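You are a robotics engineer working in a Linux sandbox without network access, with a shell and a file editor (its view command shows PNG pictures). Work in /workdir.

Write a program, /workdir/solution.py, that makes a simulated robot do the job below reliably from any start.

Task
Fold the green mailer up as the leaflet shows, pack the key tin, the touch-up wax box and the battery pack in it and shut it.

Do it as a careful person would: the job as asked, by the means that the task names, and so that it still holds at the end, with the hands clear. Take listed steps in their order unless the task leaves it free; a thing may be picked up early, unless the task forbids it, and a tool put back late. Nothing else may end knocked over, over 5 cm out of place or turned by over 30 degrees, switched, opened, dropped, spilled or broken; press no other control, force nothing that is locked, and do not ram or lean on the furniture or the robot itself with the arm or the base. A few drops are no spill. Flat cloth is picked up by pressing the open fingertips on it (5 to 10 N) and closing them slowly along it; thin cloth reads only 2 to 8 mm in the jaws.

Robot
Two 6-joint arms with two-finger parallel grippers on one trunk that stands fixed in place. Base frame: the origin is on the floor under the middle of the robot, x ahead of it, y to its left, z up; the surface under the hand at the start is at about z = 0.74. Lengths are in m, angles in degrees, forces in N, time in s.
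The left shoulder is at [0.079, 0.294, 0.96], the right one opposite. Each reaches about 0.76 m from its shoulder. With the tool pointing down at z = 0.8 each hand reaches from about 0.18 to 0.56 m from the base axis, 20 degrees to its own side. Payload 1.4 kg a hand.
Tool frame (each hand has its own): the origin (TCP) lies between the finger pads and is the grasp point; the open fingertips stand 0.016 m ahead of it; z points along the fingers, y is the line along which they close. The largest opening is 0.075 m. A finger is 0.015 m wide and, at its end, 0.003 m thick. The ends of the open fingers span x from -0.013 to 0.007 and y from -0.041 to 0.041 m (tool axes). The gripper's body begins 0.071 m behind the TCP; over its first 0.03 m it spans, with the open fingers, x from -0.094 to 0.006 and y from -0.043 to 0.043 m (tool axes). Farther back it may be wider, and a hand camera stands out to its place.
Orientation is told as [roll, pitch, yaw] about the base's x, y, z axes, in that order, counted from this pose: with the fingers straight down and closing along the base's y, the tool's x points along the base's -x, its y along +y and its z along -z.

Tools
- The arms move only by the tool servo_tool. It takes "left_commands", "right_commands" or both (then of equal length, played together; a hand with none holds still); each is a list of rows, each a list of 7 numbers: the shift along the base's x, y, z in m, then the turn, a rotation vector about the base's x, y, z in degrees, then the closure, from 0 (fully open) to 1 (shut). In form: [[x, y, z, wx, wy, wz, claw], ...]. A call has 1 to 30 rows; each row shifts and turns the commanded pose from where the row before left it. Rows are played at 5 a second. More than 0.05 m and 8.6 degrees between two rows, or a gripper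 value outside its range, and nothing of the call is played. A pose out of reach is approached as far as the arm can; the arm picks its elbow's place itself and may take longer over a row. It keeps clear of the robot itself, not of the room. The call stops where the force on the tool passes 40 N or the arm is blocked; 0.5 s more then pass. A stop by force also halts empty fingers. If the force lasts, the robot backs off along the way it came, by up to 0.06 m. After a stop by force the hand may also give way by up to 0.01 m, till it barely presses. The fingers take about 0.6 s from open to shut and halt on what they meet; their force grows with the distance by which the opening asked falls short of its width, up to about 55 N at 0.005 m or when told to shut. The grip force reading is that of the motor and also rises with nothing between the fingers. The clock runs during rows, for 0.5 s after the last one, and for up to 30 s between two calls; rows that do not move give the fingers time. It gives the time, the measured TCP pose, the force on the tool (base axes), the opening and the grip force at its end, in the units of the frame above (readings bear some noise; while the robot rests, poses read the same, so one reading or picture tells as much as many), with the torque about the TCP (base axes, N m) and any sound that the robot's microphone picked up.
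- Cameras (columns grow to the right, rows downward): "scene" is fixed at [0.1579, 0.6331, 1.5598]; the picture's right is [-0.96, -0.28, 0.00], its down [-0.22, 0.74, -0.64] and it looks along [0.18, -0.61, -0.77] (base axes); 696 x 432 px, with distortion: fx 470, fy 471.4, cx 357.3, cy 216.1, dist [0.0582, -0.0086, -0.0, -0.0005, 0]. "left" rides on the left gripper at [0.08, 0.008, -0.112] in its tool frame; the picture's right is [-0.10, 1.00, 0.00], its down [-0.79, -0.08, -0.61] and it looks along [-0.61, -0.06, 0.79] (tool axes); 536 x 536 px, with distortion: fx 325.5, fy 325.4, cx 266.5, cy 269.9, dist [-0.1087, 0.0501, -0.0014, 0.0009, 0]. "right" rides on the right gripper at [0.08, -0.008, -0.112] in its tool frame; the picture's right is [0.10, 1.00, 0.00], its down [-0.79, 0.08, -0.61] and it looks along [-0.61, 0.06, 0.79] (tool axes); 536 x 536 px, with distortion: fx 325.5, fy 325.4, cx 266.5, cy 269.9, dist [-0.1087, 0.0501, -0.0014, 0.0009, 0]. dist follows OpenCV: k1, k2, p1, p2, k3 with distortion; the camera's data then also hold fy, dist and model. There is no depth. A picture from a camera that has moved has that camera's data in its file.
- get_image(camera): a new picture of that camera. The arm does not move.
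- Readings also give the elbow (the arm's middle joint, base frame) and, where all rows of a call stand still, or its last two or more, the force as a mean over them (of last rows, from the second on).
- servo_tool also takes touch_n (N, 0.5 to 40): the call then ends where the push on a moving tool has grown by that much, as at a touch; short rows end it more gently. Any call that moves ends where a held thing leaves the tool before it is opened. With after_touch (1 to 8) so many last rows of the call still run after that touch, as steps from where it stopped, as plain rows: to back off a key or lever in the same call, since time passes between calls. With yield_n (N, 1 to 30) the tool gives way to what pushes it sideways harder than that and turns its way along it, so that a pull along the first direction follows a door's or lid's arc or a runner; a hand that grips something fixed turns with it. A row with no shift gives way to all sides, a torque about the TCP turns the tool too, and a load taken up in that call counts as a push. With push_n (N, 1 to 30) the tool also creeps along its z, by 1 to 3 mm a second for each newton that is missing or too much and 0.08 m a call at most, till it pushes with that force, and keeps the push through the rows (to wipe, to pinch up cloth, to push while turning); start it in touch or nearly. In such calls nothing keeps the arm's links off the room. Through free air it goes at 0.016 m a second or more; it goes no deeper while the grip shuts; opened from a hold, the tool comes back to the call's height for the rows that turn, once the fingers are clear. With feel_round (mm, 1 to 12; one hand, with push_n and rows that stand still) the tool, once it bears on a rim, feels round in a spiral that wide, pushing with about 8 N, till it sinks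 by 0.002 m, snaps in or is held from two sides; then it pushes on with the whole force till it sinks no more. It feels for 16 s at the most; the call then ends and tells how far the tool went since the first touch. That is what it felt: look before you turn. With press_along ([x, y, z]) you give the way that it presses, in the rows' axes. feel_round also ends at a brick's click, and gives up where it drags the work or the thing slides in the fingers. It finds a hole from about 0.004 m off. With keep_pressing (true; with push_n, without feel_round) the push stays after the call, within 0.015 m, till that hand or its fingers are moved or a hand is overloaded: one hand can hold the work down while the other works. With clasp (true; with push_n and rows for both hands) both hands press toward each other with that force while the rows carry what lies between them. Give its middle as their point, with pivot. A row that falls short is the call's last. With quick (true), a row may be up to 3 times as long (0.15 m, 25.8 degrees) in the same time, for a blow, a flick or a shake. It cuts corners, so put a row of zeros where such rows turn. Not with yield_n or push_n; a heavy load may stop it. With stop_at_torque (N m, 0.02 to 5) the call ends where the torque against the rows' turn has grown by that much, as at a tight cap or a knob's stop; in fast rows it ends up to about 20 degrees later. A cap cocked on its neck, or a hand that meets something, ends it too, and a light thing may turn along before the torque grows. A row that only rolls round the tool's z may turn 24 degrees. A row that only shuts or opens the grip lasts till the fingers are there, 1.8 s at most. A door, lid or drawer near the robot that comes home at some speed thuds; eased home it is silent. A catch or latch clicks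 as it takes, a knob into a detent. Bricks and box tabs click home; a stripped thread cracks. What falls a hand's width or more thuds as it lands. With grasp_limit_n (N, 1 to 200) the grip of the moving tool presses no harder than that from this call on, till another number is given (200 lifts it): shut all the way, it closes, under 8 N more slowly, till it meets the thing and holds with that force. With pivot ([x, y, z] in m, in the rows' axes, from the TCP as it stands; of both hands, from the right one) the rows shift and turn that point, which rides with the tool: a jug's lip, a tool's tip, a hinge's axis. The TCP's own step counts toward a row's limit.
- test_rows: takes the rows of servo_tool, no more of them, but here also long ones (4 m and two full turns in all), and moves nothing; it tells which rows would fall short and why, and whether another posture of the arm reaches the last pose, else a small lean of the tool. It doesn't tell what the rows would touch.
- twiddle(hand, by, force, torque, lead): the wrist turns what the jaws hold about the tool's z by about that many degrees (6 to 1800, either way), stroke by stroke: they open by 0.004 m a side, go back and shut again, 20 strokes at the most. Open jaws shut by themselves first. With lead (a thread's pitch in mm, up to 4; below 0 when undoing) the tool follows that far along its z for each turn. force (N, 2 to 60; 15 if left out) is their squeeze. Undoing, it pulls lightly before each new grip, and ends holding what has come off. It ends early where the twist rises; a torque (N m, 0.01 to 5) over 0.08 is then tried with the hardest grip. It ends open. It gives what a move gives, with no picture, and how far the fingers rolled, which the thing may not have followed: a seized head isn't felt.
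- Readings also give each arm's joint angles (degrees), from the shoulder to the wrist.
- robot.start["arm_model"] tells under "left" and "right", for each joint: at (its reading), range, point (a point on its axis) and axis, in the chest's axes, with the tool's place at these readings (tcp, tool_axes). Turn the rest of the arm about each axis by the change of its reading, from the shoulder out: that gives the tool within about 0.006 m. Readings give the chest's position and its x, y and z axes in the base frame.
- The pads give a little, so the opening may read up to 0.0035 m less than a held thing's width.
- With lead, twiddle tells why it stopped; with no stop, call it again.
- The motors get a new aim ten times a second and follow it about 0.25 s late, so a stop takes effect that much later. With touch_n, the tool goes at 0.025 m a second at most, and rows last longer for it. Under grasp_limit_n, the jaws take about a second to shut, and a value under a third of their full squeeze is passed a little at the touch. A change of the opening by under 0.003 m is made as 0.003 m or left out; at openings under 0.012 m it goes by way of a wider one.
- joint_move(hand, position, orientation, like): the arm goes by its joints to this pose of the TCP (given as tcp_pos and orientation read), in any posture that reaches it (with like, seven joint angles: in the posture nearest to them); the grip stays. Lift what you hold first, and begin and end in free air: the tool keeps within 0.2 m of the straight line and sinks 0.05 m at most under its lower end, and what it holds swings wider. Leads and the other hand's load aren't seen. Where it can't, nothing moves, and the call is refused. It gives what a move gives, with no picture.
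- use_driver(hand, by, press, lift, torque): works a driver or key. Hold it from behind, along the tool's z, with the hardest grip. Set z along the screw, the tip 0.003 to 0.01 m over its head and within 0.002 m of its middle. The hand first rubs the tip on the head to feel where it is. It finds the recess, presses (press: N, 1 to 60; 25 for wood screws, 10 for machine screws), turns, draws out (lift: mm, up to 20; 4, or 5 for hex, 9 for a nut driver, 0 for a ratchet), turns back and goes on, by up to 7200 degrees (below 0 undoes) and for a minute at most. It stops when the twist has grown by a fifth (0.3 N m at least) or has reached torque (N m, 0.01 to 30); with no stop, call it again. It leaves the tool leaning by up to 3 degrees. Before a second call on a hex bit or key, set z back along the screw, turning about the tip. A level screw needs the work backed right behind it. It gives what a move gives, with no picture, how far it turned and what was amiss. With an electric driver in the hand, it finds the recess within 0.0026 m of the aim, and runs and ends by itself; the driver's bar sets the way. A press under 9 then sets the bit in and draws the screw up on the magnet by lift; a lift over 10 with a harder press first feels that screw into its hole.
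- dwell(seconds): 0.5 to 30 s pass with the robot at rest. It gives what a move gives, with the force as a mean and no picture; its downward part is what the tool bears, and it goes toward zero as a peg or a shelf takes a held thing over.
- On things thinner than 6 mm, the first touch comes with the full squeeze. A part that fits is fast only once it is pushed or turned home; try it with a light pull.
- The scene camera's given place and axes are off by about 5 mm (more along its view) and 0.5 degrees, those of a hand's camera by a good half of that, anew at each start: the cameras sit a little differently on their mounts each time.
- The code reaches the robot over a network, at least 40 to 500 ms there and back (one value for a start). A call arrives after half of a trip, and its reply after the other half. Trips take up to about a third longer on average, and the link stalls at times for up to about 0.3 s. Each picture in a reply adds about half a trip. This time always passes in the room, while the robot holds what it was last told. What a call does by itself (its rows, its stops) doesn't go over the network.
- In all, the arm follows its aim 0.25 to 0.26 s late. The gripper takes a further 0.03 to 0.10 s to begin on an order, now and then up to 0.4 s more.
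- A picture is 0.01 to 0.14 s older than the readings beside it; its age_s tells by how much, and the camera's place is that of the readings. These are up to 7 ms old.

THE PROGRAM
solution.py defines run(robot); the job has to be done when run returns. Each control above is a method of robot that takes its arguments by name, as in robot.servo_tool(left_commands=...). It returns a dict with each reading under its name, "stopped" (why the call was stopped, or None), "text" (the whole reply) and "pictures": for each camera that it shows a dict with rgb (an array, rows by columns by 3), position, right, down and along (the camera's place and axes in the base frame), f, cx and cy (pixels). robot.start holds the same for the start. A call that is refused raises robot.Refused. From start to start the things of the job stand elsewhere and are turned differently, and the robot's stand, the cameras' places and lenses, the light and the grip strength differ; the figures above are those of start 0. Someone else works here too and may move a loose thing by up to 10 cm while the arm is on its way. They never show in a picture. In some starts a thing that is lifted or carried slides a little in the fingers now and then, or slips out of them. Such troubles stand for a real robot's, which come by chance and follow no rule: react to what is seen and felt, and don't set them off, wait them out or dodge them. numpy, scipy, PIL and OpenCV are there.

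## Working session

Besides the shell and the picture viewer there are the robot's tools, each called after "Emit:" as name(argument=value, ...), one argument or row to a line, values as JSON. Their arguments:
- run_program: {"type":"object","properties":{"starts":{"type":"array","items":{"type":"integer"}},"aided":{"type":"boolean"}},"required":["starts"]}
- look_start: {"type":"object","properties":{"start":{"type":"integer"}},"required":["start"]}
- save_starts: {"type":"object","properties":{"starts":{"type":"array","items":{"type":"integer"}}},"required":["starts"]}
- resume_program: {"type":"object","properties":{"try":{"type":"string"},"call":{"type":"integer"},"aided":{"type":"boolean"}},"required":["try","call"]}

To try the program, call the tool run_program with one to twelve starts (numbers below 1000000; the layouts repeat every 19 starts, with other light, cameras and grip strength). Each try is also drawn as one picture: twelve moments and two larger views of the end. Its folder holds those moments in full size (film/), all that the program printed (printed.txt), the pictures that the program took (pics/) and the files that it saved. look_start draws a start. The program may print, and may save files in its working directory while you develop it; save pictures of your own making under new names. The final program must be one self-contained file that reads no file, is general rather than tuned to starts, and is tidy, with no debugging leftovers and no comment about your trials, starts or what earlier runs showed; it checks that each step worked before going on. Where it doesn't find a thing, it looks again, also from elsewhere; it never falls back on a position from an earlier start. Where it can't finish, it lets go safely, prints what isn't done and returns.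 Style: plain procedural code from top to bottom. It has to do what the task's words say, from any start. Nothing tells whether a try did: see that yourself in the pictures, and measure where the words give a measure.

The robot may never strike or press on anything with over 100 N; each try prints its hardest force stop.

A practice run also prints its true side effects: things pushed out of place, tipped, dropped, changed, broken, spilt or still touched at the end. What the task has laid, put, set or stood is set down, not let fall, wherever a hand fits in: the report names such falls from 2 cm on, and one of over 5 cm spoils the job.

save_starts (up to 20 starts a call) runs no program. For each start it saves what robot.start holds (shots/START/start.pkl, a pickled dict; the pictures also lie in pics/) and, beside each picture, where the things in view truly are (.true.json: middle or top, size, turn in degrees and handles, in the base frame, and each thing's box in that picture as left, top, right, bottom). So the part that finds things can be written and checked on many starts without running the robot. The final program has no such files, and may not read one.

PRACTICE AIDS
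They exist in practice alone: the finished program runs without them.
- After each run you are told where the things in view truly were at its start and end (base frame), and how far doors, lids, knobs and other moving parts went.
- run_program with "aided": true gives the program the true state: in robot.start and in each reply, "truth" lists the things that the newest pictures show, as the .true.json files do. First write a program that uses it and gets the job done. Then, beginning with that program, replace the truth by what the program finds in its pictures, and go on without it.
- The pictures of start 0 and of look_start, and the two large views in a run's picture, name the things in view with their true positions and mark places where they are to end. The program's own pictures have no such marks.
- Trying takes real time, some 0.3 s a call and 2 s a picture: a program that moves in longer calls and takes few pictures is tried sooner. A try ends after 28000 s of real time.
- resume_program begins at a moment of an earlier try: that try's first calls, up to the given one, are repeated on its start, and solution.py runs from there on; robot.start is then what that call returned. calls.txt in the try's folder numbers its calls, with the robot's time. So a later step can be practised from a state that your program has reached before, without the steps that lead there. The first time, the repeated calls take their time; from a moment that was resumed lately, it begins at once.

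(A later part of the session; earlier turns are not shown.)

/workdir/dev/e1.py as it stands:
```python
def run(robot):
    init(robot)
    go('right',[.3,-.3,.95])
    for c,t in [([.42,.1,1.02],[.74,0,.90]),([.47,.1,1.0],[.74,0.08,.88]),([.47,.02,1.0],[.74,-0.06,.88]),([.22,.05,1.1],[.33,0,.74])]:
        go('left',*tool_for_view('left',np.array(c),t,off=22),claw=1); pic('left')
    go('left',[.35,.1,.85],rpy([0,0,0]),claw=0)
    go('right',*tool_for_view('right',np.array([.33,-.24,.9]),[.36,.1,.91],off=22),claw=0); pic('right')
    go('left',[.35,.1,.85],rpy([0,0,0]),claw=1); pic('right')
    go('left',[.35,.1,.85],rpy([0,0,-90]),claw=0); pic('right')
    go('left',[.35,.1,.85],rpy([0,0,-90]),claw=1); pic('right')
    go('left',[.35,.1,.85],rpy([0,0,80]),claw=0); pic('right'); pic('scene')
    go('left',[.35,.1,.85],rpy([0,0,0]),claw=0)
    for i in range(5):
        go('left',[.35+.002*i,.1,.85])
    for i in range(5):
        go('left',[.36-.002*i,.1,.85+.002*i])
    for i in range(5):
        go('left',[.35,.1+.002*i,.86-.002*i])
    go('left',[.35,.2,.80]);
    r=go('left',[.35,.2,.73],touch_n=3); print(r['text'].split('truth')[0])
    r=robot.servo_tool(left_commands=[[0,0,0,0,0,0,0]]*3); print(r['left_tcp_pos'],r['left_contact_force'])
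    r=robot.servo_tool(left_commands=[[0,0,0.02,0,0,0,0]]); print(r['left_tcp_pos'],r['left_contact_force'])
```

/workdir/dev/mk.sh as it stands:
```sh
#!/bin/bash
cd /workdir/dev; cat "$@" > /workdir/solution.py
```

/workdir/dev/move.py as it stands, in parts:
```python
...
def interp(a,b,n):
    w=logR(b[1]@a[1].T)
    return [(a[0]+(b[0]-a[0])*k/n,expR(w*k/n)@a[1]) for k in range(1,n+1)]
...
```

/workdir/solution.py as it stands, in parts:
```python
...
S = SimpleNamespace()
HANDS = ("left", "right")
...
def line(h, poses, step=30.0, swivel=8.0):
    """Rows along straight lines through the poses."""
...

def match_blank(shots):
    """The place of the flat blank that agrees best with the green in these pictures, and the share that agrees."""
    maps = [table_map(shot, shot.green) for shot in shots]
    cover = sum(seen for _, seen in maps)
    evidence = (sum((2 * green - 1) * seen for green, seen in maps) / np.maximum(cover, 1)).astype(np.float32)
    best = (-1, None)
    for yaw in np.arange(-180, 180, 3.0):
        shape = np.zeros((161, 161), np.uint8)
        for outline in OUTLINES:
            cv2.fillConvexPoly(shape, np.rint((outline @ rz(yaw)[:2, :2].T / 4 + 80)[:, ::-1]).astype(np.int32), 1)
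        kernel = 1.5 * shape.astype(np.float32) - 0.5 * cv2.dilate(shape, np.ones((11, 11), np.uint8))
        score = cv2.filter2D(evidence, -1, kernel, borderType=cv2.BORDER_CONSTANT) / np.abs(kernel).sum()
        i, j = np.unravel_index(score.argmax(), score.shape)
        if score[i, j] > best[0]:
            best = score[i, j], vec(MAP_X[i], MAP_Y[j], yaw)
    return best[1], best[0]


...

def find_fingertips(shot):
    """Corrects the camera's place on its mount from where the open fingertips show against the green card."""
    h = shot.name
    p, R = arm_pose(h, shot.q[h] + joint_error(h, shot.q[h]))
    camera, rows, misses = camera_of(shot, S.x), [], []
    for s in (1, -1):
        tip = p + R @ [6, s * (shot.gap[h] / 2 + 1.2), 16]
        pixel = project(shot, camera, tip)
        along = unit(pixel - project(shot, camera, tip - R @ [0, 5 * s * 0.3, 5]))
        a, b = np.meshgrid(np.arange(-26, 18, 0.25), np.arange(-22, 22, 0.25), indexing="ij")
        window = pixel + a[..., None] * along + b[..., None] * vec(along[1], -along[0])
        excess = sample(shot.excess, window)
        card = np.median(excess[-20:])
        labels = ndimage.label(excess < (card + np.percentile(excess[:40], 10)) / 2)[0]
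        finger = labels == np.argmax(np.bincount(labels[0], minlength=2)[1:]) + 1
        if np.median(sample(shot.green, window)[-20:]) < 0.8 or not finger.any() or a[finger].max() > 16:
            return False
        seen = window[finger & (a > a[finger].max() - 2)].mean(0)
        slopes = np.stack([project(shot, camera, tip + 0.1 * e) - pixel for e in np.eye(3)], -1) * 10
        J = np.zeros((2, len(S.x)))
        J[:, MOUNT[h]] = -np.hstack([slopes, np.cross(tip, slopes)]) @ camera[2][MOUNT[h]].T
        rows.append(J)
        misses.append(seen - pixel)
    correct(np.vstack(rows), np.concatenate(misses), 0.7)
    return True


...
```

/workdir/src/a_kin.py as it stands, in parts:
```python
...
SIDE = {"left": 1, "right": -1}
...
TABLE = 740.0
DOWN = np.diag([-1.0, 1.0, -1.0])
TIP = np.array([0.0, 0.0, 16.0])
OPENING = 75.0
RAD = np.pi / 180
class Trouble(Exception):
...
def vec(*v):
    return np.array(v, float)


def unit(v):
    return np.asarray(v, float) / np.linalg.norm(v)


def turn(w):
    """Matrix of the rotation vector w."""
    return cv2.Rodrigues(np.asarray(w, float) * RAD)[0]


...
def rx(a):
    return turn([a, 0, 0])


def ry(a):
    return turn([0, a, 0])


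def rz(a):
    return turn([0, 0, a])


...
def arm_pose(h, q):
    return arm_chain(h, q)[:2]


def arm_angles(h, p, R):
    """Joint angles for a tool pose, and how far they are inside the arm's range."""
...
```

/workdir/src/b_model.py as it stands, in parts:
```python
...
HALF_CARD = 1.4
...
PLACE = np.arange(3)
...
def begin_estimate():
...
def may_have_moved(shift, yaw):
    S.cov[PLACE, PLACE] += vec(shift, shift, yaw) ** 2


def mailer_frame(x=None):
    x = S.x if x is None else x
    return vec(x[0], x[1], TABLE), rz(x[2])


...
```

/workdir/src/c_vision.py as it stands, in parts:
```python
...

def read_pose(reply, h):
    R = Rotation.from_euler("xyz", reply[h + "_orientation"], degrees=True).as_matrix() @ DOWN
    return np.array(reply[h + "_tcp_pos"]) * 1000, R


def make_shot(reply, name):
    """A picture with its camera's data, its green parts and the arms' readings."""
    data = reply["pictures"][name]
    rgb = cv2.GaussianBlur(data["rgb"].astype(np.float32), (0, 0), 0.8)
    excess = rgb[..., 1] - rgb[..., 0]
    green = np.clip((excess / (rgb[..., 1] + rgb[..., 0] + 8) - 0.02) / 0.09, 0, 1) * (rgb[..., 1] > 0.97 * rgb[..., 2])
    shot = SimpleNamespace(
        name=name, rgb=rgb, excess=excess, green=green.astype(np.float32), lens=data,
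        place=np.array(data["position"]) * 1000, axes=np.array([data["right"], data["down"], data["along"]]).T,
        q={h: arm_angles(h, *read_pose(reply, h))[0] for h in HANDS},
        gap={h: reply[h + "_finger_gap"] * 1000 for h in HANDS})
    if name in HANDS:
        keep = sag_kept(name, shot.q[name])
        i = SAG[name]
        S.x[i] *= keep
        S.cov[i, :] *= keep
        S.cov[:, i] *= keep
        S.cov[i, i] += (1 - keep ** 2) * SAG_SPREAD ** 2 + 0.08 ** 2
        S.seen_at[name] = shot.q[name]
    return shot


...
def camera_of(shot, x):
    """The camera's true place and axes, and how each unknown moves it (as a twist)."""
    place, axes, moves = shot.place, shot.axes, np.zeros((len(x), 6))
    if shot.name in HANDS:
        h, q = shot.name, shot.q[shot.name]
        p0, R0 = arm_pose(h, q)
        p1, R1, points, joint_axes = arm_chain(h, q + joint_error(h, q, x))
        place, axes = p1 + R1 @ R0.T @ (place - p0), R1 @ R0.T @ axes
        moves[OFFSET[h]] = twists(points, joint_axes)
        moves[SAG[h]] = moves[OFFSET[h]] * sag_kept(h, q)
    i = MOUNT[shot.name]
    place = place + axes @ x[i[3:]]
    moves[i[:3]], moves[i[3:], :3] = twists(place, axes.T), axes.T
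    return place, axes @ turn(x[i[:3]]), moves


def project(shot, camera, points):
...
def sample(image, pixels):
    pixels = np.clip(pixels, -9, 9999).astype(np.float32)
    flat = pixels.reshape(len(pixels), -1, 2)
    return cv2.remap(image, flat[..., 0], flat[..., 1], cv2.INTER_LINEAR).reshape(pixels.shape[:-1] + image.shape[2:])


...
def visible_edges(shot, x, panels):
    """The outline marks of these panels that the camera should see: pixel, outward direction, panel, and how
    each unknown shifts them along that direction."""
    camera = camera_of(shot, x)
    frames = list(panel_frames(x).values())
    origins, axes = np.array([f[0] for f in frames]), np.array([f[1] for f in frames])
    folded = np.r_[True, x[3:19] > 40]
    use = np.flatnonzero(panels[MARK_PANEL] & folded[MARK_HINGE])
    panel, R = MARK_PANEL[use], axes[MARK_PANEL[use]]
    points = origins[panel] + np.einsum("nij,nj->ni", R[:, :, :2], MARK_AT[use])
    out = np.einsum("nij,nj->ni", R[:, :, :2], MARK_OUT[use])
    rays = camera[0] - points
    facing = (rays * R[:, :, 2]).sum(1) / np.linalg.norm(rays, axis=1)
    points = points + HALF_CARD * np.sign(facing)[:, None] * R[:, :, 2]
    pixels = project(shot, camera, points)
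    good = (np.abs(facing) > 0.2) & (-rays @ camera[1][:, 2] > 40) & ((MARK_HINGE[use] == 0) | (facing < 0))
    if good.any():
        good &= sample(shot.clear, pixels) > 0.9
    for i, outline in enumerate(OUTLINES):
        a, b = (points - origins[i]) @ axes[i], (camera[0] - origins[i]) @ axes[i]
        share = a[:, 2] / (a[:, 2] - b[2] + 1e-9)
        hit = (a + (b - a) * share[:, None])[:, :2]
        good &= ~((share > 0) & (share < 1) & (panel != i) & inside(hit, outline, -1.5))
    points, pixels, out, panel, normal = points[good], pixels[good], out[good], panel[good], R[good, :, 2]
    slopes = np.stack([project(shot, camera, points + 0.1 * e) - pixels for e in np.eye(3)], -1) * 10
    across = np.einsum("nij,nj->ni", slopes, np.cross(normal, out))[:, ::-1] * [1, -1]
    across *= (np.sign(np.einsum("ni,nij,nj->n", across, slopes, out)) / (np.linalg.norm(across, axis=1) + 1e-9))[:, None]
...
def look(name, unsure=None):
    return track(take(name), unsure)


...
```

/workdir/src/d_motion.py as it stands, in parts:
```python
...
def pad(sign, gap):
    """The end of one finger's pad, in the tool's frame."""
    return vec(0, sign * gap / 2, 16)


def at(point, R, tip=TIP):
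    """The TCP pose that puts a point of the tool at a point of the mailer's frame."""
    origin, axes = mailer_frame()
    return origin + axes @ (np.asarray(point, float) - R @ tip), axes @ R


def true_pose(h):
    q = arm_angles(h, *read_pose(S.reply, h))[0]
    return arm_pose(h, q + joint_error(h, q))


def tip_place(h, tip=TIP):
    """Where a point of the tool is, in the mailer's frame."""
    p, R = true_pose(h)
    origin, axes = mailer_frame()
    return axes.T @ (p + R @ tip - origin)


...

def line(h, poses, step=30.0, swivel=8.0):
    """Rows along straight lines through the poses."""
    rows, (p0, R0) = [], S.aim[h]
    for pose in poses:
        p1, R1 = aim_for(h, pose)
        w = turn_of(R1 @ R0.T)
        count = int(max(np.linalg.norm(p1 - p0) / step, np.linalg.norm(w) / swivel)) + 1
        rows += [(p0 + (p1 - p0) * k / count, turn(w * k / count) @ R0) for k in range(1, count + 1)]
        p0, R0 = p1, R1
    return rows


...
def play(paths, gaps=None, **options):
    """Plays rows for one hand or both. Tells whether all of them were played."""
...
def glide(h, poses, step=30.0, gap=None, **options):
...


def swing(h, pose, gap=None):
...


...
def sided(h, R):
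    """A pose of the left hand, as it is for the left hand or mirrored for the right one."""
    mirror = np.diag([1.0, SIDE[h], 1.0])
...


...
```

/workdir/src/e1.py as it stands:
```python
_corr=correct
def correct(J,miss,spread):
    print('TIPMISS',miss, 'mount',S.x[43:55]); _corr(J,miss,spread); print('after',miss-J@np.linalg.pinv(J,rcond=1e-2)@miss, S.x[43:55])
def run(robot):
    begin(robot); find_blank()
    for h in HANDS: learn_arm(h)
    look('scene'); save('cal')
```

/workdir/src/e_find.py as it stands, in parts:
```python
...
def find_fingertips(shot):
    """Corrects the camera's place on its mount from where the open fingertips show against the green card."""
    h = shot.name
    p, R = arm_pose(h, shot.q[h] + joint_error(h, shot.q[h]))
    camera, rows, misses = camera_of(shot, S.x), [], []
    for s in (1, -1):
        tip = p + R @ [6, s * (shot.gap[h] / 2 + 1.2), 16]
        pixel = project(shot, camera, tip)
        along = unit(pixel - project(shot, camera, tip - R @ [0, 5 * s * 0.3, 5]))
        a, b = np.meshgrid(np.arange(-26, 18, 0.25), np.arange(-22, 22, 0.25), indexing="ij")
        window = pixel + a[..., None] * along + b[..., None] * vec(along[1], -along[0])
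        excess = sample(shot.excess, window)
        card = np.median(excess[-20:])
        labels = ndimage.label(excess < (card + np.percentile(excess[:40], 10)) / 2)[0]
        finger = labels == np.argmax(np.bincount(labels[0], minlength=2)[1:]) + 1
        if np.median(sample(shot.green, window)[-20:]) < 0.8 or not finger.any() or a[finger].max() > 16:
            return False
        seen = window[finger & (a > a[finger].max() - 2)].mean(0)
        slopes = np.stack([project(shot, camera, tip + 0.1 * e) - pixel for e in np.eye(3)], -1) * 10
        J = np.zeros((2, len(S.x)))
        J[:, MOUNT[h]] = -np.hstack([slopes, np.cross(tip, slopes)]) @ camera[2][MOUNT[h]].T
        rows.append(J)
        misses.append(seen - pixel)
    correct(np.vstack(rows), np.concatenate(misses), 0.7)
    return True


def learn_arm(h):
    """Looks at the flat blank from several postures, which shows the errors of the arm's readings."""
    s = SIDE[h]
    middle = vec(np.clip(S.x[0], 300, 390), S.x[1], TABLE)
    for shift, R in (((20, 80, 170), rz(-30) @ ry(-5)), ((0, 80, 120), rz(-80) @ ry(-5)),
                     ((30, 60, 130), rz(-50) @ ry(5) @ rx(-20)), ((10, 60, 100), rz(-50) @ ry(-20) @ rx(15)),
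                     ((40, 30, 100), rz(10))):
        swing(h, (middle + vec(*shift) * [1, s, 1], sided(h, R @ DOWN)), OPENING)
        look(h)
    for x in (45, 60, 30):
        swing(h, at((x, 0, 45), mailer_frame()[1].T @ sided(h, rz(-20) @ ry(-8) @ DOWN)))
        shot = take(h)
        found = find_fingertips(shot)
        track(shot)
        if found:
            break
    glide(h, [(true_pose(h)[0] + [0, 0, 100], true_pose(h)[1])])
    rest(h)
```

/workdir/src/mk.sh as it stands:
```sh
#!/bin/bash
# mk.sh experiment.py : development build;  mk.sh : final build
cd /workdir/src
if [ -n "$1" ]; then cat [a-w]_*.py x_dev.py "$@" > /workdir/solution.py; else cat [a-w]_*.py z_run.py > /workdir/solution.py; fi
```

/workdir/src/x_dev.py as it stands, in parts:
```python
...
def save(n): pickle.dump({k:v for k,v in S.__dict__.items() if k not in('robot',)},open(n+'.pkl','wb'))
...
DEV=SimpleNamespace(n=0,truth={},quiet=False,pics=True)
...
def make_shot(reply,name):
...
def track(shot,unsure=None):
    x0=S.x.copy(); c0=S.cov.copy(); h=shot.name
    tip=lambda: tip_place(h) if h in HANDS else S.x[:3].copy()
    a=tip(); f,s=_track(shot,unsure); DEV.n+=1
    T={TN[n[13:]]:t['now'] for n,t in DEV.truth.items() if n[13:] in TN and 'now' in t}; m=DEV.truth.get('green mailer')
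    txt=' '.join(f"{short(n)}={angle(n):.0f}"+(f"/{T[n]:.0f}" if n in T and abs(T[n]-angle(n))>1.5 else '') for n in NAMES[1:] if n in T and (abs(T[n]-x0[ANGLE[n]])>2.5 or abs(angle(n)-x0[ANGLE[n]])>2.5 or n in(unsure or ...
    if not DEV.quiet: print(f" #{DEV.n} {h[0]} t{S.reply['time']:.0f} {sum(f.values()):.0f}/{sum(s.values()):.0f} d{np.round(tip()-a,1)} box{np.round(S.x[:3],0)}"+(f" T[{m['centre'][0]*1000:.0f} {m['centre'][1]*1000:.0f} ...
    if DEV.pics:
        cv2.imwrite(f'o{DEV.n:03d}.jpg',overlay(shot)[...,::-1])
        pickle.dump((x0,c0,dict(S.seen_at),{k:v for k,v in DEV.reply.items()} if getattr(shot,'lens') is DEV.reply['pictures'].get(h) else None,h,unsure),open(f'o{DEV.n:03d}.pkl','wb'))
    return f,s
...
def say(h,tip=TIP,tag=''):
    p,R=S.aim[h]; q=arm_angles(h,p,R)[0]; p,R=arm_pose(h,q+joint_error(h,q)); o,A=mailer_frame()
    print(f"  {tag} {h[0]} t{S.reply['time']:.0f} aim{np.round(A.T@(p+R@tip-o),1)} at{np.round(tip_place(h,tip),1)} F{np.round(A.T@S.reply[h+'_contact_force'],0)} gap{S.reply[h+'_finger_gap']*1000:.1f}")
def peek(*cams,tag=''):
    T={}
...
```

```bash
cd /workdir/src; python3 - <<'E'
s=open('c_vision.py').read()
s=s.replace("*read_pose(reply, h))[0] for h in HANDS}","*read_pose(S.reply, h))[0] for h in HANDS}").replace('gap={h: reply[h + "_finger_gap"]','gap={h: S.reply[h + "_finger_gap"]')
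open('c_vision.py','w').write(s)
s=open('x_dev.py').read()
s=s.replace("pickle.dump((x0,c0,dict(S.seen_at),{k:v for k,v in DEV.reply.items()} if getattr(shot,'lens') is DEV.reply['pictures'].get(h) else None,h,unsure),open(f'o{DEV.n:03d}.pkl','wb'))",
 "pickle.dump((x0,c0,dict(S.seen_at),{k:v for k,v in S.reply.items() if k!='pictures'},shot.lens,h,unsure,DEV.truth),open(f'o{DEV.n:03d}.pkl','wb'))")
open('x_dev.py','w').write(s)
E
cat > dry.py <<'E'
"""kinematic dry run of solution.py with clearance log.  dry.py START [-c] [-v]"""
import sys,pickle,json,os,runpy,io,contextlib,traceback,numpy as np
from scipy.spatial import cKDTree,ConvexHull
from scipy.spatial.transform import Rotation
def main(n,coll,verbose):
    os.makedirs('/tmp/dry',exist_ok=True); os.chdir('/tmp/dry')
    g=runpy.run_path('/workdir/solution.py')['run'].__globals__; S=g['S']; H=g['HANDS']; g['DEV'].pics=False; g['DEV'].dry=True
    st=pickle.load(open(f'/workdir/shots/{n}/start.pkl','rb')); T={}
    for c in ['scene','left','right']:
        for t in json.load(open(f'/workdir/shots/{n}/pics/000_{c}.true.json'))['things']: T[t['name']]=t
    g['DEV'].T=T; m=T['green mailer']; log={}
    def bx(x,y,z,d=9):
        G=np.stack(np.meshgrid(*[np.linspace(a,b,max(2,int(abs(b-a)/d)+1)) for a,b in (x,y,z)],indexing='ij'),-1)
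        k=np.ones(G.shape[:3],bool); k[1:-1,1:-1,1:-1]=False; return G[k]
    def local(h,gap):
        out={}
        for s,nm in((1,'f+'),(-1,'f-')):
            P=[]
            for z in np.r_[np.arange(16,-20,-3.),np.arange(-20,-72,-5.)]:
                x0=np.interp(-z,[-16,40,66],[-6,-50,-94]); t=np.interp(-z,[-16,0,45,66],[2.5,6,22,22])
                for x in np.linspace(x0,6,max(3,int((6-x0)/7))): P+=[(x,s*gap/2,z),(x,s*(gap/2+t*np.interp(x,[-94,-20],[.5,1])),z)]
            out[nm]=np.array(P)
        a=np.radians(np.arange(0,360,20)); s=g['SIDE'][h]
        out['body']=np.vstack([bx((-94,6),(-45,45),(-101,-71))]+[np.c_[-44+31*np.cos(a),31*np.sin(a),a*0+z] for z in range(-105,-200,-12)])
        out['cam']=np.vstack([bx((76,102),(-13+8*s,13+8*s),(-134,-108)),bx((-14,80),(-6,6),(-130,-118))])
        return out
    cache={}
    def cloud(h,p,R,gap):
        k=(h,round(gap/2)); cache.setdefault(k,None)
        if cache[k] is None: cache[k]=local(h,2*k[1])
        C={a:b@R.T+p for a,b in cache[k].items()}; q=g['arm_angles'](h,p,R)[0]; _,_,P,ax=g['arm_chain'](h,q); w=p-R@[44,0,166.3]; tb=g['tube']
        C['wrist']=np.vstack([tb(w-30*ax[4],w+90*ax[4],30),tb(w,P[3],34)]); C['fore']=np.vstack([tb(P[3],(P[2]+P[3])/2,38),tb(P[2],(P[2]+P[3])/2,40)]); return C
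    def pd(P,V):
        E=np.roll(V,-1,0)-V; d=P[:,None,:2]-V
        t=np.clip((d*E).sum(-1)/(E*E).sum(-1),0,1); e=np.linalg.norm(d-t[...,None]*E,axis=-1).min(1)
        z=np.abs(P[:,2])-1.4
        return np.where(g['inside'](P[:,:2],V),z,np.hypot(e,np.maximum(z,0)))
    def where():
        fs=[f for f in traceback.extract_stack() if f.filename.endswith('solution.py') and f.name not in('play','_play','glide','swing','set_gap','run','<dictcomp>','slide','hop')] or [f for f in traceback.extract_stack() if f.name=='run']
        return '>'.join(f.name for f in fs[:-1][-1:])+'>'+fs[-1].name+':'+str(fs[-1].lineno)
    class F:
        start=dict(st,truth=list(T.values())); t=0; calls=0; Refused=KeyboardInterrupt
        pose={h:g['read_pose'](st,h) for h in H}; gap={h:75. for h in H}
        def rep(s):
            r={k:v for k,v in st.items() if k!='pictures'}; r['time']=round(s.t,1); s.calls+=1; r['stopped']=None
            for h in H:
                p,R=s.pose[h]; low=min((p+R@[x,y*s.gap[h]/2,16])[2] for x in(-6,6) for y in(-1,1))
                r[h+'_tcp_pos']=list((p+[0,0,max(0,741.5-low)])/1000); r[h+'_orientation']=list(Rotation.from_matrix(R@g['DOWN']).as_euler('xyz',degrees=True)); r[h+'_finger_gap']=s.gap[h]/1000
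            return r
        def servo_tool(s,**k):
            rows={h:np.array(k[h+'_commands']) for h in H if h+'_commands' in k}; tag=where(); L=log.setdefault(tag,{})
            for i in range(len(next(iter(rows.values())))):
                s.t+=.2
                for h,a in rows.items():
                    assert len(a)<=30 and np.linalg.norm(a[i,:3])<.05 and np.linalg.norm(a[i,3:6])<8.6
                    p,R=s.pose[h]; s.pose[h]=p+a[i,:3]*1000,g['turn'](a[i,3:6])@R; s.gap[h]=75*(1-a[i,6])
                    sp=g['arm_angles'](h,*s.pose[h])[1]
                    if sp<4: L[h[0]+' range']=min(L.get(h[0]+' range',99),sp)
                if not coll: continue
                C={h:cloud(h,*s.pose[h],s.gap[h]) for h in H}; Fr=g['panel_frames'](S.x)
                def put(k,d,lim):
                    if d<lim: L[k]=min(L.get(k,99),d)
                put('arms',cKDTree(np.vstack(list(C['left'].values()))).query(np.vstack(list(C['right'].values())),distance_upper_bound=40)[0].min(),32)
                for h in rows:
                    for k2,P in C[h].items():
                        put(f'{h[0]}.{k2}/plate',np.hypot(np.maximum(P[:,0]-165,0),np.maximum(np.maximum(P[:,2]-845,800-P[:,2]),0)).min(),16)
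                        if k2[0]!='f' or k2=='fore': put(f'{h[0]}.{k2}/table',P[:,2].min()-740,22)
                        if coll>1 or k2 not in('f+','f-'):
                            for nm,V in zip(g['NAMES'],g['OUTLINES']):
                                t,R=Fr[nm]; Q=(P-t)@R; Q=Q[np.abs(Q[:,2])<12]
                                if len(Q): put(f'{h[0]}.{k2}/{g["short"](nm)}',pd(Q,V).min(),8 if k2 not in('f+','f-') else 3)
            s.t+=.7; return s.rep()
        def dwell(s,seconds): s.t+=seconds; return s.rep()
        def get_image(s,camera): return {'pictures':{camera:st['pictures'][camera]},'time':s.t}
    g['DEV'].quiet=True
    def track(shot,unsure=None): return {k:50 for k in g['NAMES']},{k:55 for k in g['NAMES']}
    g['track']=track; g['match_blank']=lambda s:(np.array([m['centre'][0]*1000,m['centre'][1]*1000,m['yaw']+90]),1); g['find_fingertips']=lambda s:True; g['peek']=lambda *a,**k:None
    ld=g['load']
    def load(robot,f):
        ld(robot,f); F.pose=dict(S.aim); F.gap={h:75*(1-S.grip[h]) for h in H}; S.x[19:]=0; S.reply=robot.rep()
    g['load']=load
    if os.path.exists('/workdir/src/dry_hooks.py'): exec(open('/workdir/src/dry_hooks.py').read(),g)
    f=F(); buf=io.StringIO()
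    try:
        with contextlib.redirect_stdout(buf): g['run'](f)
        print(n,'dry ok',round(f.t),f.calls)
    except Exception as e:
        tb=traceback.extract_tb(e.__traceback__); print(n,repr(e),[(x.name,x.lineno) for x in tb if x.filename.endswith('solution.py')],tb[-1].line[:100])
    if verbose: print(buf.getvalue())
    else: print(''.join(l+'\n' for l in buf.getvalue().splitlines() if 'ot done' in l),end='')
    for tag,L in log.items():
        if L: print('  ',tag,' '.join(f'{k}:{v:.0f}' for k,v in L.items()))
a=sys.argv[1:]
for n in (range(19) if a[0]=='all' else map(int,a[0].split(','))): main(n,2 if '-f' in a else '-c' in a,'-v' in a)
E
./mk.sh e1.py; python3 dry.py 3,0,13,10 -c
```

```text
3 dry ok 35 17
0 dry ok 36 17
13 Trouble("a place is out of the left hand's reach") [('run', 749), ('learn_arm', 684), ('swing', 576), ('arc', 543), ('aim_for', 525)] raise Trouble("a place is out of the %s hand's reach" % h)
10 dry ok 36 17
```

```bash
cd /workdir/src; python3 - <<'E'
s=open('e_find.py').read()
s=s.replace('''    for x in (45, 60, 30):
        swing(h, at((x, 0, 45), mailer_frame()[1].T @ sided(h, rz(-20) @ ry(-8) @ DOWN)))
''','''    for x in (0, 15, 30):
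        swing(h, (vec(np.clip(S.x[0], 285, 420) + x, S.x[1], TABLE + 60), sided(h, rz(-20) @ ry(-12) @ DOWN)))
''').replace('''    glide(h, [(true_pose(h)[0] + [0, 0, 100], true_pose(h)[1])])
''','')
open('e_find.py','w').write(s)
E
./mk.sh e1.py; python3 dry.py all -c | grep -v "dry ok"
```

```text
1 Trouble("a place is out of the left hand's reach") [('run', 748), ('learn_arm', 684), ('swing', 576), ('arc', 543), ('aim_for', 525)] raise Trouble("a place is out of the %s hand's reach" % h)
5 Trouble("a place is out of the left hand's reach") [('run', 748), ('learn_arm', 684), ('swing', 576), ('arc', 543), ('aim_for', 525)] raise Trouble("a place is out of the %s hand's reach" % h)
6 Trouble("a place is out of the left hand's reach") [('run', 748), ('learn_arm', 684), ('swing', 576), ('arc', 543), ('aim_for', 525)] raise Trouble("a place is out of the %s hand's reach" % h)
8 Trouble("a place is out of the right hand's reach") [('run', 748), ('learn_arm', 684), ('swing', 576), ('arc', 543), ('aim_for', 525)] raise Trouble("a place is out of the %s hand's reach" % h)
9 Trouble("a place is out of the left hand's reach") [('run', 748), ('learn_arm', 684), ('swing', 576), ('arc', 543), ('aim_for', 525)] raise Trouble("a place is out of the %s hand's reach" % h)
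12 Trouble("a place is out of the left hand's reach") [('run', 748), ('learn_arm', 684), ('swing', 576), ('arc', 543), ('aim_for', 525)] raise Trouble("a place is out of the %s hand's reach" % h)
13 Trouble("a place is out of the left hand's reach") [('run', 748), ('learn_arm', 684), ('swing', 576), ('arc', 543), ('aim_for', 525)] raise Trouble("a place is out of the %s hand's reach" % h)
14 Trouble("a place is out of the right hand's reach") [('run', 748), ('learn_arm', 684), ('swing', 576), ('arc', 543), ('aim_for', 525)] raise Trouble("a place is out of the %s hand's reach" % h)
   >learn_arm:684 l range:2 r range:3
15 Trouble("a place is out of the left hand's reach") [('run', 748), ('learn_arm', 684), ('swing', 576), ('arc', 543), ('aim_for', 525)] raise Trouble("a place is out of the %s hand's reach" % h)
```

Emit:
run_program(
  starts=[3],
  aided=true,
)

```text
start 3: the program ran to its end; ended at 45 s after 32 calls; force stops 0; side effects: none; picture: runs/019_start3/film.png
truly, at the start (base frame, m): green mailer middle [0.325, -0.006, 0.741], turned -79.0 degrees; key tin middle [0.537, 0.262, 0.748], turned -125.0 degrees; green mailer inside top [0.329, -0.005, 0.743], turned -79.0 degrees; touch-up wax box middle [0.478, -0.2, 0.748], turned 99.0 degrees; battery pack middle [0.559, -0.153, 0.749], turned -157.0 degrees; green mailer left back ear middle [0.39, 0.13, 0.741], turned to 0.0 degrees (shut 90.0, open 0.0); green mailer left wall top middle [0.294, 0.156, 0.741], turned to 0.0 degrees (shut 90.0, open 0.0); green mailer left inner wall middle [0.287, 0.19, 0.741], turned to 0.0 degrees (shut 90.0, open 0.0); green mailer left outer wall middle [0.3, 0.122, 0.741], turned to -0.0 degrees (shut 90.0, open 0.0); green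 mailer left lid wing middle [0.481, 0.136, 0.741], turned to 0.0 degrees (shut 90.0, open 0.0); green mailer left front ear middle [0.215, 0.096, 0.741], turned to -0.0 degrees (shut 90.0, open 0.0); green mailer back wall middle [0.414, 0.011, 0.741], turned to -0.0 degrees (shut 90.0, open 0.0); green mailer lid middle [0.501, 0.028, 0.741], turned to -0.0 degrees (shut 90.0, open 0.0); green mailer front wall middle [0.236, -0.023, 0.741], turned to 0.0 degrees (shut 90.0, open 0.0); green mailer tuck flap middle [0.585, 0.044, 0.741], turned to -0.0 degrees (shut 90.0, open 0.0); green mailer right back ear middle [0.435, -0.108, 0.741], turned to 0.0 degrees (shut 90.0, open 0.0)
truly, at the end (base frame, m): green mailer middle [0.325, -0.006, 0.741], turned -79.0 degrees; key tin middle [0.537, 0.262, 0.748], turned -125.0 degrees; green mailer inside top [0.329, -0.005, 0.743], turned -79.0 degrees; touch-up wax box middle [0.478, -0.2, 0.748], turned 99.0 degrees; battery pack middle [0.559, -0.153, 0.749], turned -157.0 degrees; green mailer right inner wall middle [0.362, -0.201, 0.741], turned to 0.0 degrees (shut 90.0, open 0.0); green mailer left inner wall middle [0.287, 0.19, 0.741], turned to 0.0 degrees (shut 90.0, open 0.0); green mailer right wall top middle [0.356, -0.168, 0.741], turned to 0.0 degrees (shut 90.0, open 0.0); green mailer left wall top middle [0.294, 0.156, 0.741], turned to 0.0 degrees (shut 90.0, open 0.0); green mailer right front ear middle [0.26, -0.142, 0.741], turned to -0.0 degrees (shut 90.0, open 0.0); green mailer right outer wall middle [0.349, -0.133, 0.741], turned to -0.0 degrees (shut 90.0, open 0.0); green mailer left outer wall middle [0.3, 0.122, 0.741], turned to -0.0 degrees (shut 90.0, open 0.0); green mailer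 left back ear middle [0.39, 0.13, 0.741], turned to 0.0 degrees (shut 90.0, open 0.0); green mailer right back ear middle [0.435, -0.108, 0.741], turned to 0.0 degrees (shut 90.0, open 0.0); green mailer left front ear middle [0.215, 0.096, 0.741], turned to -0.0 degrees (shut 90.0, open 0.0); green mailer left lid wing middle [0.481, 0.136, 0.741], turned to 0.0 degrees (shut 90.0, open 0.0)
truly, parts that move: green mailer left back ear turns from 90 (shut) to 0 (open) degrees: 0 at the start, 0 to 0 on the way, 0 at the end; green mailer left wall top turns from 90 (shut) to 0 (open) degrees: 0 at the start, 0 to 0 on the way, 0 at the end; green mailer left inner wall turns from 90 (shut) to 0 (open) degrees: 0 at the start, 0 to 0 on the way, 0 at the end; green mailer left outer wall turns from 90 (shut) to 0 (open) degrees: -0 at the start, -0 to -0 on the way, -0 at the end; green mailer left lid wing turns from 90 (shut) to 0 (open) degrees: 0 at the start, 0 to 0 on the way, 0 at the end; green mailer left front ear turns from 90 (shut) to 0 (open) degrees: -0 at the start, -0 to -0 on the way, -0 at the end; green mailer back wall turns from 90 (shut) to 0 (open) degrees: -0 at the start, -0 to -0 on the way, -0 at the end; green mailer lid turns from 90 (shut) to 0 (open) degrees: -0 at the start, -0 to -0 on the way, -0 at the end
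 #1 s t8 234/290 d[  1.9 -10.   -1.1] box[318.  -4.  11.] T[325 -6 11] 
 #2 l t11 228/268 d[-7.1 -5.4 -0.8] box[330.  -7.  11.] T[325 -6 11] 
 #3 l t13 214/257 d[-1.6  0.7 -0.7] box[331.  -8.  11.] T[325 -6 11] 
 #4 l t15 193/210 d[ 1.4 -1.4 -0.5] box[335.  -7.  11.] T[325 -6 11] 
 #5 l t18 176/252 d[-1.2  1.7 -0.6] box[336.  -6.  11.] T[325 -6 11] 
 #6 l t20 91/116 d[1.2 1.  0.4] box[336.  -6.  11.] T[325 -6 11] 
TIPMISS [ 3.79 -3.27 -2.62 -2.77] mount [-0.14  0.02  0.05 -0.68 -0.78  0.84  0.    0.    0.    0.    0.    0.  ]
after [ 0. -0.  0. -0.] [-0.25 -0.01 -0.   -0.77 -0.23  4.92  0.    0.    0.    0.    0.    0.  ]
 #7 l t23 110/151 d[ 1.1  1.5 -1.7] box[337.  -7.  11.] T[325 -6 11] 
 #8 r t29 179/245 d[ 9.6 -7.9  0.7] box[331. -12.  11.] T[325 -6 11] 
 #9 r t31 176/236 d[ 1.9 -2.6 -0.8] box[329. -12.  11.] T[325 -6 11] 
 #10 r t33 179/242 d[1.9 1.7 0.4] box[327. -13.  10.] T[325 -6 11] 
 #11 r t36 139/175 d[-2.9 -0.8 -1.2] box[327. -13.  10.] T[325 -6 11] 
 #12 r t39 133/197 d[ 1.9 -0.9  0.3] box[327. -13.  10.] T[325 -6 11] 
TIPMISS [ 0.55 -1.35 -3.86 -1.43] mount [-0.33  0.06  0.05 -1.02 -0.48  4.88 -0.01  0.02  0.   -0.34  1.54 -1.27]
after [-0.  0. -0. -0.] [-0.34  0.06  0.05 -1.   -0.5   4.85 -0.1   0.08  0.08  0.22  1.56  1.53]
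 #13 r t41 61/96 d[-1.3 -1.1 -1.4] box[327. -12.  10.] T[325 -6 11] 
 #14 s t44 206/262 d[-0.  0.  0.] box[327. -12.  10.] T[325 -6 11]
```

```bash
cd /workdir/src; cat > t3.py <<'E'
for f in ('a_kin','b_model','c_vision','d_motion','e_find'): exec(open(f+'.py').read())
import pickle
np.set_printoptions(precision=2,suppress=True,linewidth=190)
out=[];ims=[]
for i in range(19):
    st=pickle.load(open(f'/workdir/shots/{i}/start.pkl','rb')); begin_estimate(); S.reply=st
    for h in HANDS:
        shot=make_shot(st,h); p,R=arm_pose(h,shot.q[h]); camera=camera_of(shot,S.x); rays=[]
        lum=shot.rgb.sum(-1)
        for s in (1,-1):
            tip=p+R@[6,s*(shot.gap[h]/2+1.2),16]; pixel=project(shot,camera,tip)
            along=unit(pixel-project(shot,camera,tip-R@[0,1.5*s,5]))
            a,b=np.meshgrid(np.arange(-26,18,.25),np.arange(-22,22,.25),indexing='ij'); window=pixel+a[...,None]*along+b[...,None]*vec(along[1],-along[0])
            e=sample(lum,window); card=np.median(e[-20:]); dark=np.percentile(e[:40],10)
            if card<dark*1.6: break
            lab=ndimage.label(e<(card+dark)/2)[0]; fin=lab==np.argmax(np.bincount(lab[0],minlength=2)[1:])+1
            if not fin.any() or a[fin].max()>16: break
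            seen=window[fin&(a>a[fin].max()-2)].mean(0); sl=np.stack([project(shot,camera,tip+.1*e)-pixel for e in R.T],-1)*10
            rays.append((sl*[1,1,1],seen-pixel,s))
        if len(rays)==2:
            A=np.vstack([np.c_[r[0][:,:2],r[0][:,1]*r[2]] for r in rays]); b=np.r_[rays[0][1],rays[1][1]]
            z=np.linalg.lstsq(A,b,rcond=None)[0]; out.append(np.r_[z,np.abs(A@z-b).max(),shot.gap[h],SIDE[h]])
out=np.array(out); print(out[:,:4].T); g=out[out[:,3]<1]; print(len(g),np.median(g,0),g.mean(0),g.std(0))
E
python3 t3.py
```

```text
[[ 0.44  0.36 -0.81  1.34 -2.65  1.7   1.3   0.35 -2.28 -3.51  1.95 -3.57  0.87  0.29  0.69]
 [-0.74  0.42  0.85  0.66  1.47 -2.47  0.33  1.    0.69 -1.52 -1.84 -0.87  1.56  2.05 -2.24]
 [ 1.22  0.82  2.51  0.61  0.59  0.48  0.33  1.83  1.33 -0.38 -0.16  0.88  0.22 -0.    1.66]
 [ 0.28  0.22  0.21  0.09  0.55  0.46  0.37  0.17  0.5   0.63  0.21  0.21  0.01  0.56  0.19]]
15 [ 0.36  0.42  0.61  0.22 75.   -1.  ] [-0.24 -0.04  0.8   0.31 74.98 -0.2 ] [1.81 1.41 0.77 0.18 0.07 0.98]
```

```bash
cd /workdir/src; python3 - <<'E'
s=open('e_find.py').read()
s=s.replace("shot.gap[h] / 2 + 1.2","shot.gap[h] / 2 + 2")
s=s.replace("swing(h, (vec(np.clip(S.x[0], 285, 420) + x, S.x[1], TABLE + 60), sided(h, rz(-20) @ ry(-12) @ DOWN)))",
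 "swing(h, leaned(h, (vec(np.clip(S.x[0], 285, 420) + x, S.x[1], TABLE + 60), sided(h, rz(-20) @ ry(-8) @ DOWN))))")
s=s.replace("swing(h, (middle + vec(*shift) * [1, s, 1], sided(h, R @ DOWN)), OPENING)","swing(h, leaned(h, (middle + vec(*shift) * [1, s, 1], sided(h, R @ DOWN))), OPENING)")
open('e_find.py','w').write(s)
s=open('d_motion.py').read()
s=s.replace('''def line(h, poses''','''def leaned(h, pose, tip=TIP):
    """The pose with the tool leaning about its tip, as far as the arm needs to reach there with ease."""
    p, R = pose
    point = p + R @ tip
    axis = unit(np.cross(point - [60, 300 * SIDE[h], 0], [0, 0, 1]))
    for lean in range(0, 70, 3):
        tilted = turn(axis * lean) @ R
        if arm_angles(h, point - tilted @ tip, tilted)[1] > 9:
            return point - tilted @ tip, tilted
    return pose


def line(h, poses''')
open('d_motion.py','w').write(s)
E
cat > f_fold.py <<'E'


# ---------------------------------------------------------------- folding

CARD = 2 * HALF_CARD
CORNER = vec(6, 0, 16)


def spot(h, x, y, z):
    """A point for the left hand, as it is for the left hand or mirrored for the right one."""
    return vec(x, y * SIDE[h], z)


def slide(h, points, R, tip=TIP, step=30.0, gap=None, **options):
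    return glide(h, [at(point, R, tip) for point in points], step, gap, **options)


def touch_down(h, point, R, tip, depth):
    """Lowers the tool till it is held up by the depth. Gives the height asked and the height at which it touches."""
    asked = point[2] - depth
    for _ in range(4):
        slide(h, [(*point[:2], asked)], R, tip, 4)
        height = tip_place(h, tip)[2]
        if height - asked > depth - 1:
            return asked, height + 0.2 * (height - asked - 1)
        asked -= max(2.0, depth - (height - asked))
    raise Trouble("the %s hand found nothing to press on" % h)


def hold(h, point, R, gap=0.0, tip=TIP, depth=5.5):
    """Presses the mailer onto the table."""
    swing(h, at(vec(*point, 50), R, tip), gap)
    slide(h, [(*point, 12)], R, tip)
    return touch_down(h, vec(*point, CARD), R, tip, depth)[0]


def let_go(h, height=60.0):
    p, R = true_pose(h)
    glide(h, [(p + [0, 0, 3], R), (p + [0, 0, height], R)], 20)


def drag(goal):
    """Slides the mailer to its place with a fingertip of each hand. The card follows only in part, so it looks again."""
    R = {h: sided(h, rz(-25) @ ry(-14) @ rx(-14) @ DOWN) for h in HANDS}
    for _ in range(8):
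        left_to_go = goal - S.x[PLACE]
        if np.hypot(*left_to_go[:2]) < 10 and abs(left_to_go[2]) < 2.5:
            return
        origin, axes = mailer_frame()
        starts, shifts, heights = {}, {}, {}
        for h in HANDS:
            starts[h] = axes.T @ spot(h, 30 if origin[0] < 300 else 0, 90, 0)
            shifts[h] = 1.35 * (rz(left_to_go[2]) @ starts[h] + axes.T @ [*left_to_go[:2], 0] - starts[h])
            shifts[h] += 9 * unit(shifts[h]) * min(1, np.linalg.norm(shifts[h]) / 8)
        share = min(1, 90 / max(np.linalg.norm(shift) for shift in shifts.values()))
        for h in HANDS:
            heights[h] = hold(h, starts[h][:2], axes.T @ R[h], depth=4)
        play({h: line(h, [at(starts[h] + shifts[h] * share * k / 12 + [0, 0, heights[h]], axes.T @ R[h])
                          for k in range(1, 13)]) for h in HANDS})
        moved = [tip_place(h) - starts[h] for h in HANDS]
        play({h: line(h, [at(vec(*tip_place(h)[:2], z), axes.T @ R[h]) for z in (heights[h], 90)]) for h in HANDS})
        step = 0.65 * vec(*(axes @ (moved[0] + moved[1]) / 2)[:2], (axes @ (moved[1] - moved[0]))[0] / 180 / RAD)
        S.x[PLACE] += step
        may_have_moved(3 + 0.25 * np.hypot(*step[:2]), 1 + 0.25 * abs(step[2]))
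        for name in ("scene", *HANDS):
            look(name)


def pry_up(h, hinge, out, length, R, finger, top, gap=40.0):
    """Raises a flat panel by the grip of one pad on its edge, then pushes it on from below."""
    tip, out = pad(finger, gap) + [6, 0, 0], vec(*out, 0)
    hinge = vec(*hinge, 0)
    swing(h, at(hinge + out * (length + 9) + [0, 0, 50], R, tip), gap)
    slide(h, [hinge + out * (length + 9) + [0, 0, 12]], R, tip)
    may_have_moved(1.5, 0.5)
    look(h)
    level = touch_down(h, hinge + out * (length + 6), R, tip, 3)[1]
    say(h, tip, 'level %.1f' % level)
    slide(h, [hinge + out * (length + 6) + [0, 0, level - 0.5], hinge + out * (length - 10) + [0, 0, level - 0.5]], R, tip, 4)
    say(h, tip)
    for a in (12, 24, 35):
        slide(h, [hinge + out * (length * np.cos(a * RAD) - 10) + [0, 0, level - 1.5 + length * np.sin(a * RAD)]], R, tip, 3)
        say(h, tip); peek(h)
    for y in (0.5, 0.35, top):
        slide(h, [hinge + out * (length * y) + [0, 0, level - 1.5 + length * np.sin(35 * RAD)]], R, tip, 3)
        say(h, tip); peek(h)
    slide(h, [hinge + out * (length + 12) + [0, 0, 35], hinge + out * (length + 12) + [0, 0, 80]], R, tip)
E
cat > e2.py <<'E'
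def run(robot):
    load(robot,'019_start3/cal')
    drag(vec(340,0,0))
    save('dragged')
    h='left'; o='right'
    hold(o,(185,-55),sided(o,ry(-30)@rx(-20)@DOWN),tip=CORNER)
    pry_up(h,(190,87.2),(0,1),54,ry(-25)@rx(-9)@DOWN,1,.22)
    look(h,{'left wing':(0,90)})
    let_go(o)
    save('a')
E
./mk.sh e2.py; python3 dry.py 3 -c; tail -3 ../runs/019_start3/calls.txt
```

```text
3 dry ok 38 25
30 41.0 s get_image
31 44.3 s servo_tool
32 44.5 s get_image
```

```bash
cd /workdir/src; sed -i "s/    load(robot,'019_start3\/cal')/    begin(robot); DEV.quiet=True; find_blank(); learn_arm('left'); learn_arm('right'); save('cal'); DEV.quiet=False/" e2.py; cat >> x_dev.py <<'E'
_save=save
def save(n): _save(n); print('SAVED',n,'t',S.reply['time'])
E
./mk.sh e2.py; python3 dry.py 3
```

```text
3 dry ok 71 39
```

Emit:
run_program(
  starts=[3],
  aided=true,
)

```text
start 3: the program ran to its end; ended at 181 s after 142 calls; force stops 0; side effects: none; picture: runs/020_start3/film.png
truly, at the start (base frame, m): green mailer middle [0.325, -0.006, 0.741], turned -79.0 degrees; key tin middle [0.537, 0.262, 0.748], turned -125.0 degrees; green mailer inside top [0.329, -0.005, 0.743], turned -79.0 degrees; touch-up wax box middle [0.478, -0.2, 0.748], turned 99.0 degrees; battery pack middle [0.559, -0.153, 0.749], turned -157.0 degrees; green mailer left back ear middle [0.39, 0.13, 0.741], turned to 0.0 degrees (shut 90.0, open 0.0); green mailer left wall top middle [0.294, 0.156, 0.741], turned to 0.0 degrees (shut 90.0, open 0.0); green mailer left inner wall middle [0.287, 0.19, 0.741], turned to 0.0 degrees (shut 90.0, open 0.0); green mailer left outer wall middle [0.3, 0.122, 0.741], turned to -0.0 degrees (shut 90.0, open 0.0); green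 mailer left lid wing middle [0.481, 0.136, 0.741], turned to 0.0 degrees (shut 90.0, open 0.0); green mailer left front ear middle [0.215, 0.096, 0.741], turned to -0.0 degrees (shut 90.0, open 0.0); green mailer back wall middle [0.414, 0.011, 0.741], turned to -0.0 degrees (shut 90.0, open 0.0); green mailer lid middle [0.501, 0.028, 0.741], turned to -0.0 degrees (shut 90.0, open 0.0); green mailer front wall middle [0.236, -0.023, 0.741], turned to 0.0 degrees (shut 90.0, open 0.0); green mailer tuck flap middle [0.585, 0.044, 0.741], turned to -0.0 degrees (shut 90.0, open 0.0); green mailer right back ear middle [0.435, -0.108, 0.741], turned to 0.0 degrees (shut 90.0, open 0.0)
truly, at the end (base frame, m): green mailer middle [0.335, 0.004, 0.742], turned -83.0 degrees; key tin middle [0.537, 0.262, 0.748], turned -125.0 degrees; green mailer inside top [0.339, 0.004, 0.743], turned -83.0 degrees; touch-up wax box middle [0.478, -0.2, 0.748], turned 99.0 degrees; battery pack middle [0.559, -0.153, 0.749], turned -157.0 degrees; green mailer right lid wing middle [0.526, -0.085, 0.742], turned to 0.1 degrees (shut 90.0, open 0.0); green mailer lid middle [0.513, 0.024, 0.741], turned to 0.0 degrees (shut 90.0, open 0.0); green mailer left lid wing middle [0.501, 0.134, 0.742], turned to 0.0 degrees (shut 90.0, open 0.0); green mailer back wall middle [0.425, 0.014, 0.742], turned to -0.0 degrees (shut 90.0, open 0.0); green mailer tuck flap middle [0.598, 0.034, 0.742], turned to 0.1 degrees (shut 90.0, open 0.0); green mailer right back ear middle [0.437, -0.106, 0.742], turned to 0.1 degrees (shut 90.0, open 0.0); green mailer left back ear middle [0.41, 0.134, 0.742], turned to 0.0 degrees (shut 90.0, open 0.0); green mailer right outer wall middle [0.349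, -0.125, 0.742], turned to 0.0 degrees (shut 90.0, open 0.0); green mailer left outer wall middle [0.32, 0.133, 0.742], turned to 0.0 degrees (shut 90.0, open 0.0); green mailer left wall top middle [0.316, 0.168, 0.742], turned to -0.0 degrees (shut 90.0, open 0.0); green mailer right wall top middle [0.353, -0.16, 0.742], turned to -0.0 degrees (shut 90.0, open 0.0)
truly, parts that move: green mailer left back ear turns from 90 (shut) to 0 (open) degrees: 0 at the start, 0 to 0 on the way, 0 at the end; green mailer left wall top turns from 90 (shut) to 0 (open) degrees: 0 at the start, 0 to 0 on the way, -0 at the end; green mailer left inner wall turns from 90 (shut) to 0 (open) degrees: 0 at the start, 0 to 0 on the way, -0 at the end; green mailer left outer wall turns from 90 (shut) to 0 (open) degrees: -0 at the start, -0 to -0 on the way, 0 at the end; green mailer left lid wing turns from 90 (shut) to 0 (open) degrees: 0 at the start, 0 to 0 on the way, 0 at the end; green mailer left front ear turns from 90 (shut) to 0 (open) degrees: -0 at the start, -0 to -0 on the way, 0 at the end; green mailer back wall turns from 90 (shut) to 0 (open) degrees: -0 at the start, -0 to -0 on the way, -0 at the end; green mailer lid turns from 90 (shut) to 0 (open) degrees: -0 at the start, -0 to -0 on the way, 0 at the end
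s t73 261/342 d[-5.5 -1.1  4.4] box[332.  -5.   7.] T[330 1 7] 
 #18 l t73 206/255 d[0.4 0.3 0. ] box[332.  -5.   7.] T[330 1 7] 
 #19 r t73 196/301 d[-0.  -0.1 -0.1] box[332.  -5.   7.] T[330 1 7] 
 #20 s t86 264/343 d[-2.  -1.4  2.3] box[332.  -5.   6.] T[330 1 7] 
 #21 l t86 212/270 d[ 0.1 -0.1  0.3] box[332.  -5.   6.] T[330 1 7] 
 #22 r t86 186/291 d[-0.6  1.  -0.1] box[332.  -5.   6.] T[330 1 7] 
 #23 s t100 251/343 d[-1.9 -2.3  2.8] box[332.  -4.   6.] T[331 1 7] 
 #24 l t100 207/271 d[-0.6 -0.4  0.1] box[332.  -4.   6.] T[331 1 7] 
 #25 r t100 200/298 d[ 0.3 -0.4 -0.1] box[332.  -4.   6.] T[331 1 7] 
 #26 s t113 260/341 d[-2.9 -2.2  3.7] box[332.  -4.   6.] T[331 1 7] 
 #27 l t113 202/259 d[ 0.3  0.2 -0.1] box[332.  -4.   6.] T[331 1 7] 
 #28 r t113 209/301 d[ 0.4 -0.3 -0.1] box[332.  -4.   6.] T[331 1 7] 
 #29 s t127 269/342 d[-2.5 -1.5  3. ] box[333.  -4.   6.] T[331 2 7] 
 #30 l t127 200/260 d[0.1 0.2 0.2] box[333.  -4.   6.] T[331 2 7] 
 #31 r t127 210/300 d[-0.6  0.3  0.2] box[333.  -4.   6.] T[331 2 7] 
 #32 s t141 268/343 d[-2.6 -1.   3.3] box[333.  -4.   6.] T[331 2 6] 
 #33 l t141 204/261 d[ 0.1 -0.  -0.1] box[333.  -4.   6.] T[331 2 6] 
 #34 r t141 199/292 d[ 0.3 -0.6 -0. ] box[333.  -4.   6.] T[331 2 6] 
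 #35 s t154 259/342 d[-3.9 -1.1  3.8] box[333.  -4.   6.] T[332 2 6] 
 #36 l t154 200/261 d[-0.2 -0.   0. ] box[333.  -4.   6.] T[332 2 6] 
 #37 r t154 207/302 d[ 0.1  0.4 -0. ] box[333.  -4.   6.] T[332 2 6] 
SAVED dragged t 154.3
 #38 l t163 58/75 d[-4.5 -0.5 -0.4] box[335.  -4.   5.] T[334 4 6] 
  level 0.7 l t165 aim[190.  147.2  -3. ] at[188.8 146.6   0.2] F[-8.  3.  7.] gap40.0
   l t167 aim[190.  131.2   0.2] at[190.5 136.8   1.5] F[-6.  5.  2.] gap40.3
   l t168 aim[190.  130.   10.4] at[191.7 132.3  10.4] F[ 1.  1. -3.] gap40.0
  TRUE  [0.335, 0.004, 0.742] -83.0 0 
   l t170 aim[190.  126.5  21.2] at[191.1 126.3  21. ] F[-0.  0. -2.] gap40.0
  TRUE  [0.335, 0.004, 0.742] -83.0 0 
   l t172 aim[190.  121.4  30.2] at[192.  122.5  30.2] F[ 1.  1. -3.] gap40.0
  TRUE  [0.335, 0.004, 0.742] -83.0 0 
   l t173 aim[190.  114.2  30.2] at[192.8 113.4  33.4] F[-8.  4.  2.] gap40.0
  TRUE  [0.335, 0.004, 0.742] -83.0 0 
   l t175 aim[190.  106.1  30.2] at[192.8 105.1  32.7] F[-4.  2.  1.] gap40.0
  TRUE  [0.335, 0.004, 0.742] -83.0 0 
   l t177 aim[190.   99.1  30.2] at[192.5  96.8  33.1] F[-6.  3.  1.] gap40.0
  TRUE  [0.335, 0.004, 0.742] -83.0 0 
 #39 l t179 74/87 d[-0.1  1.1 -0.1] box[336.  -4.   5.] T[335 4 7] Lwin=1
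SAVED a t 180.7
```

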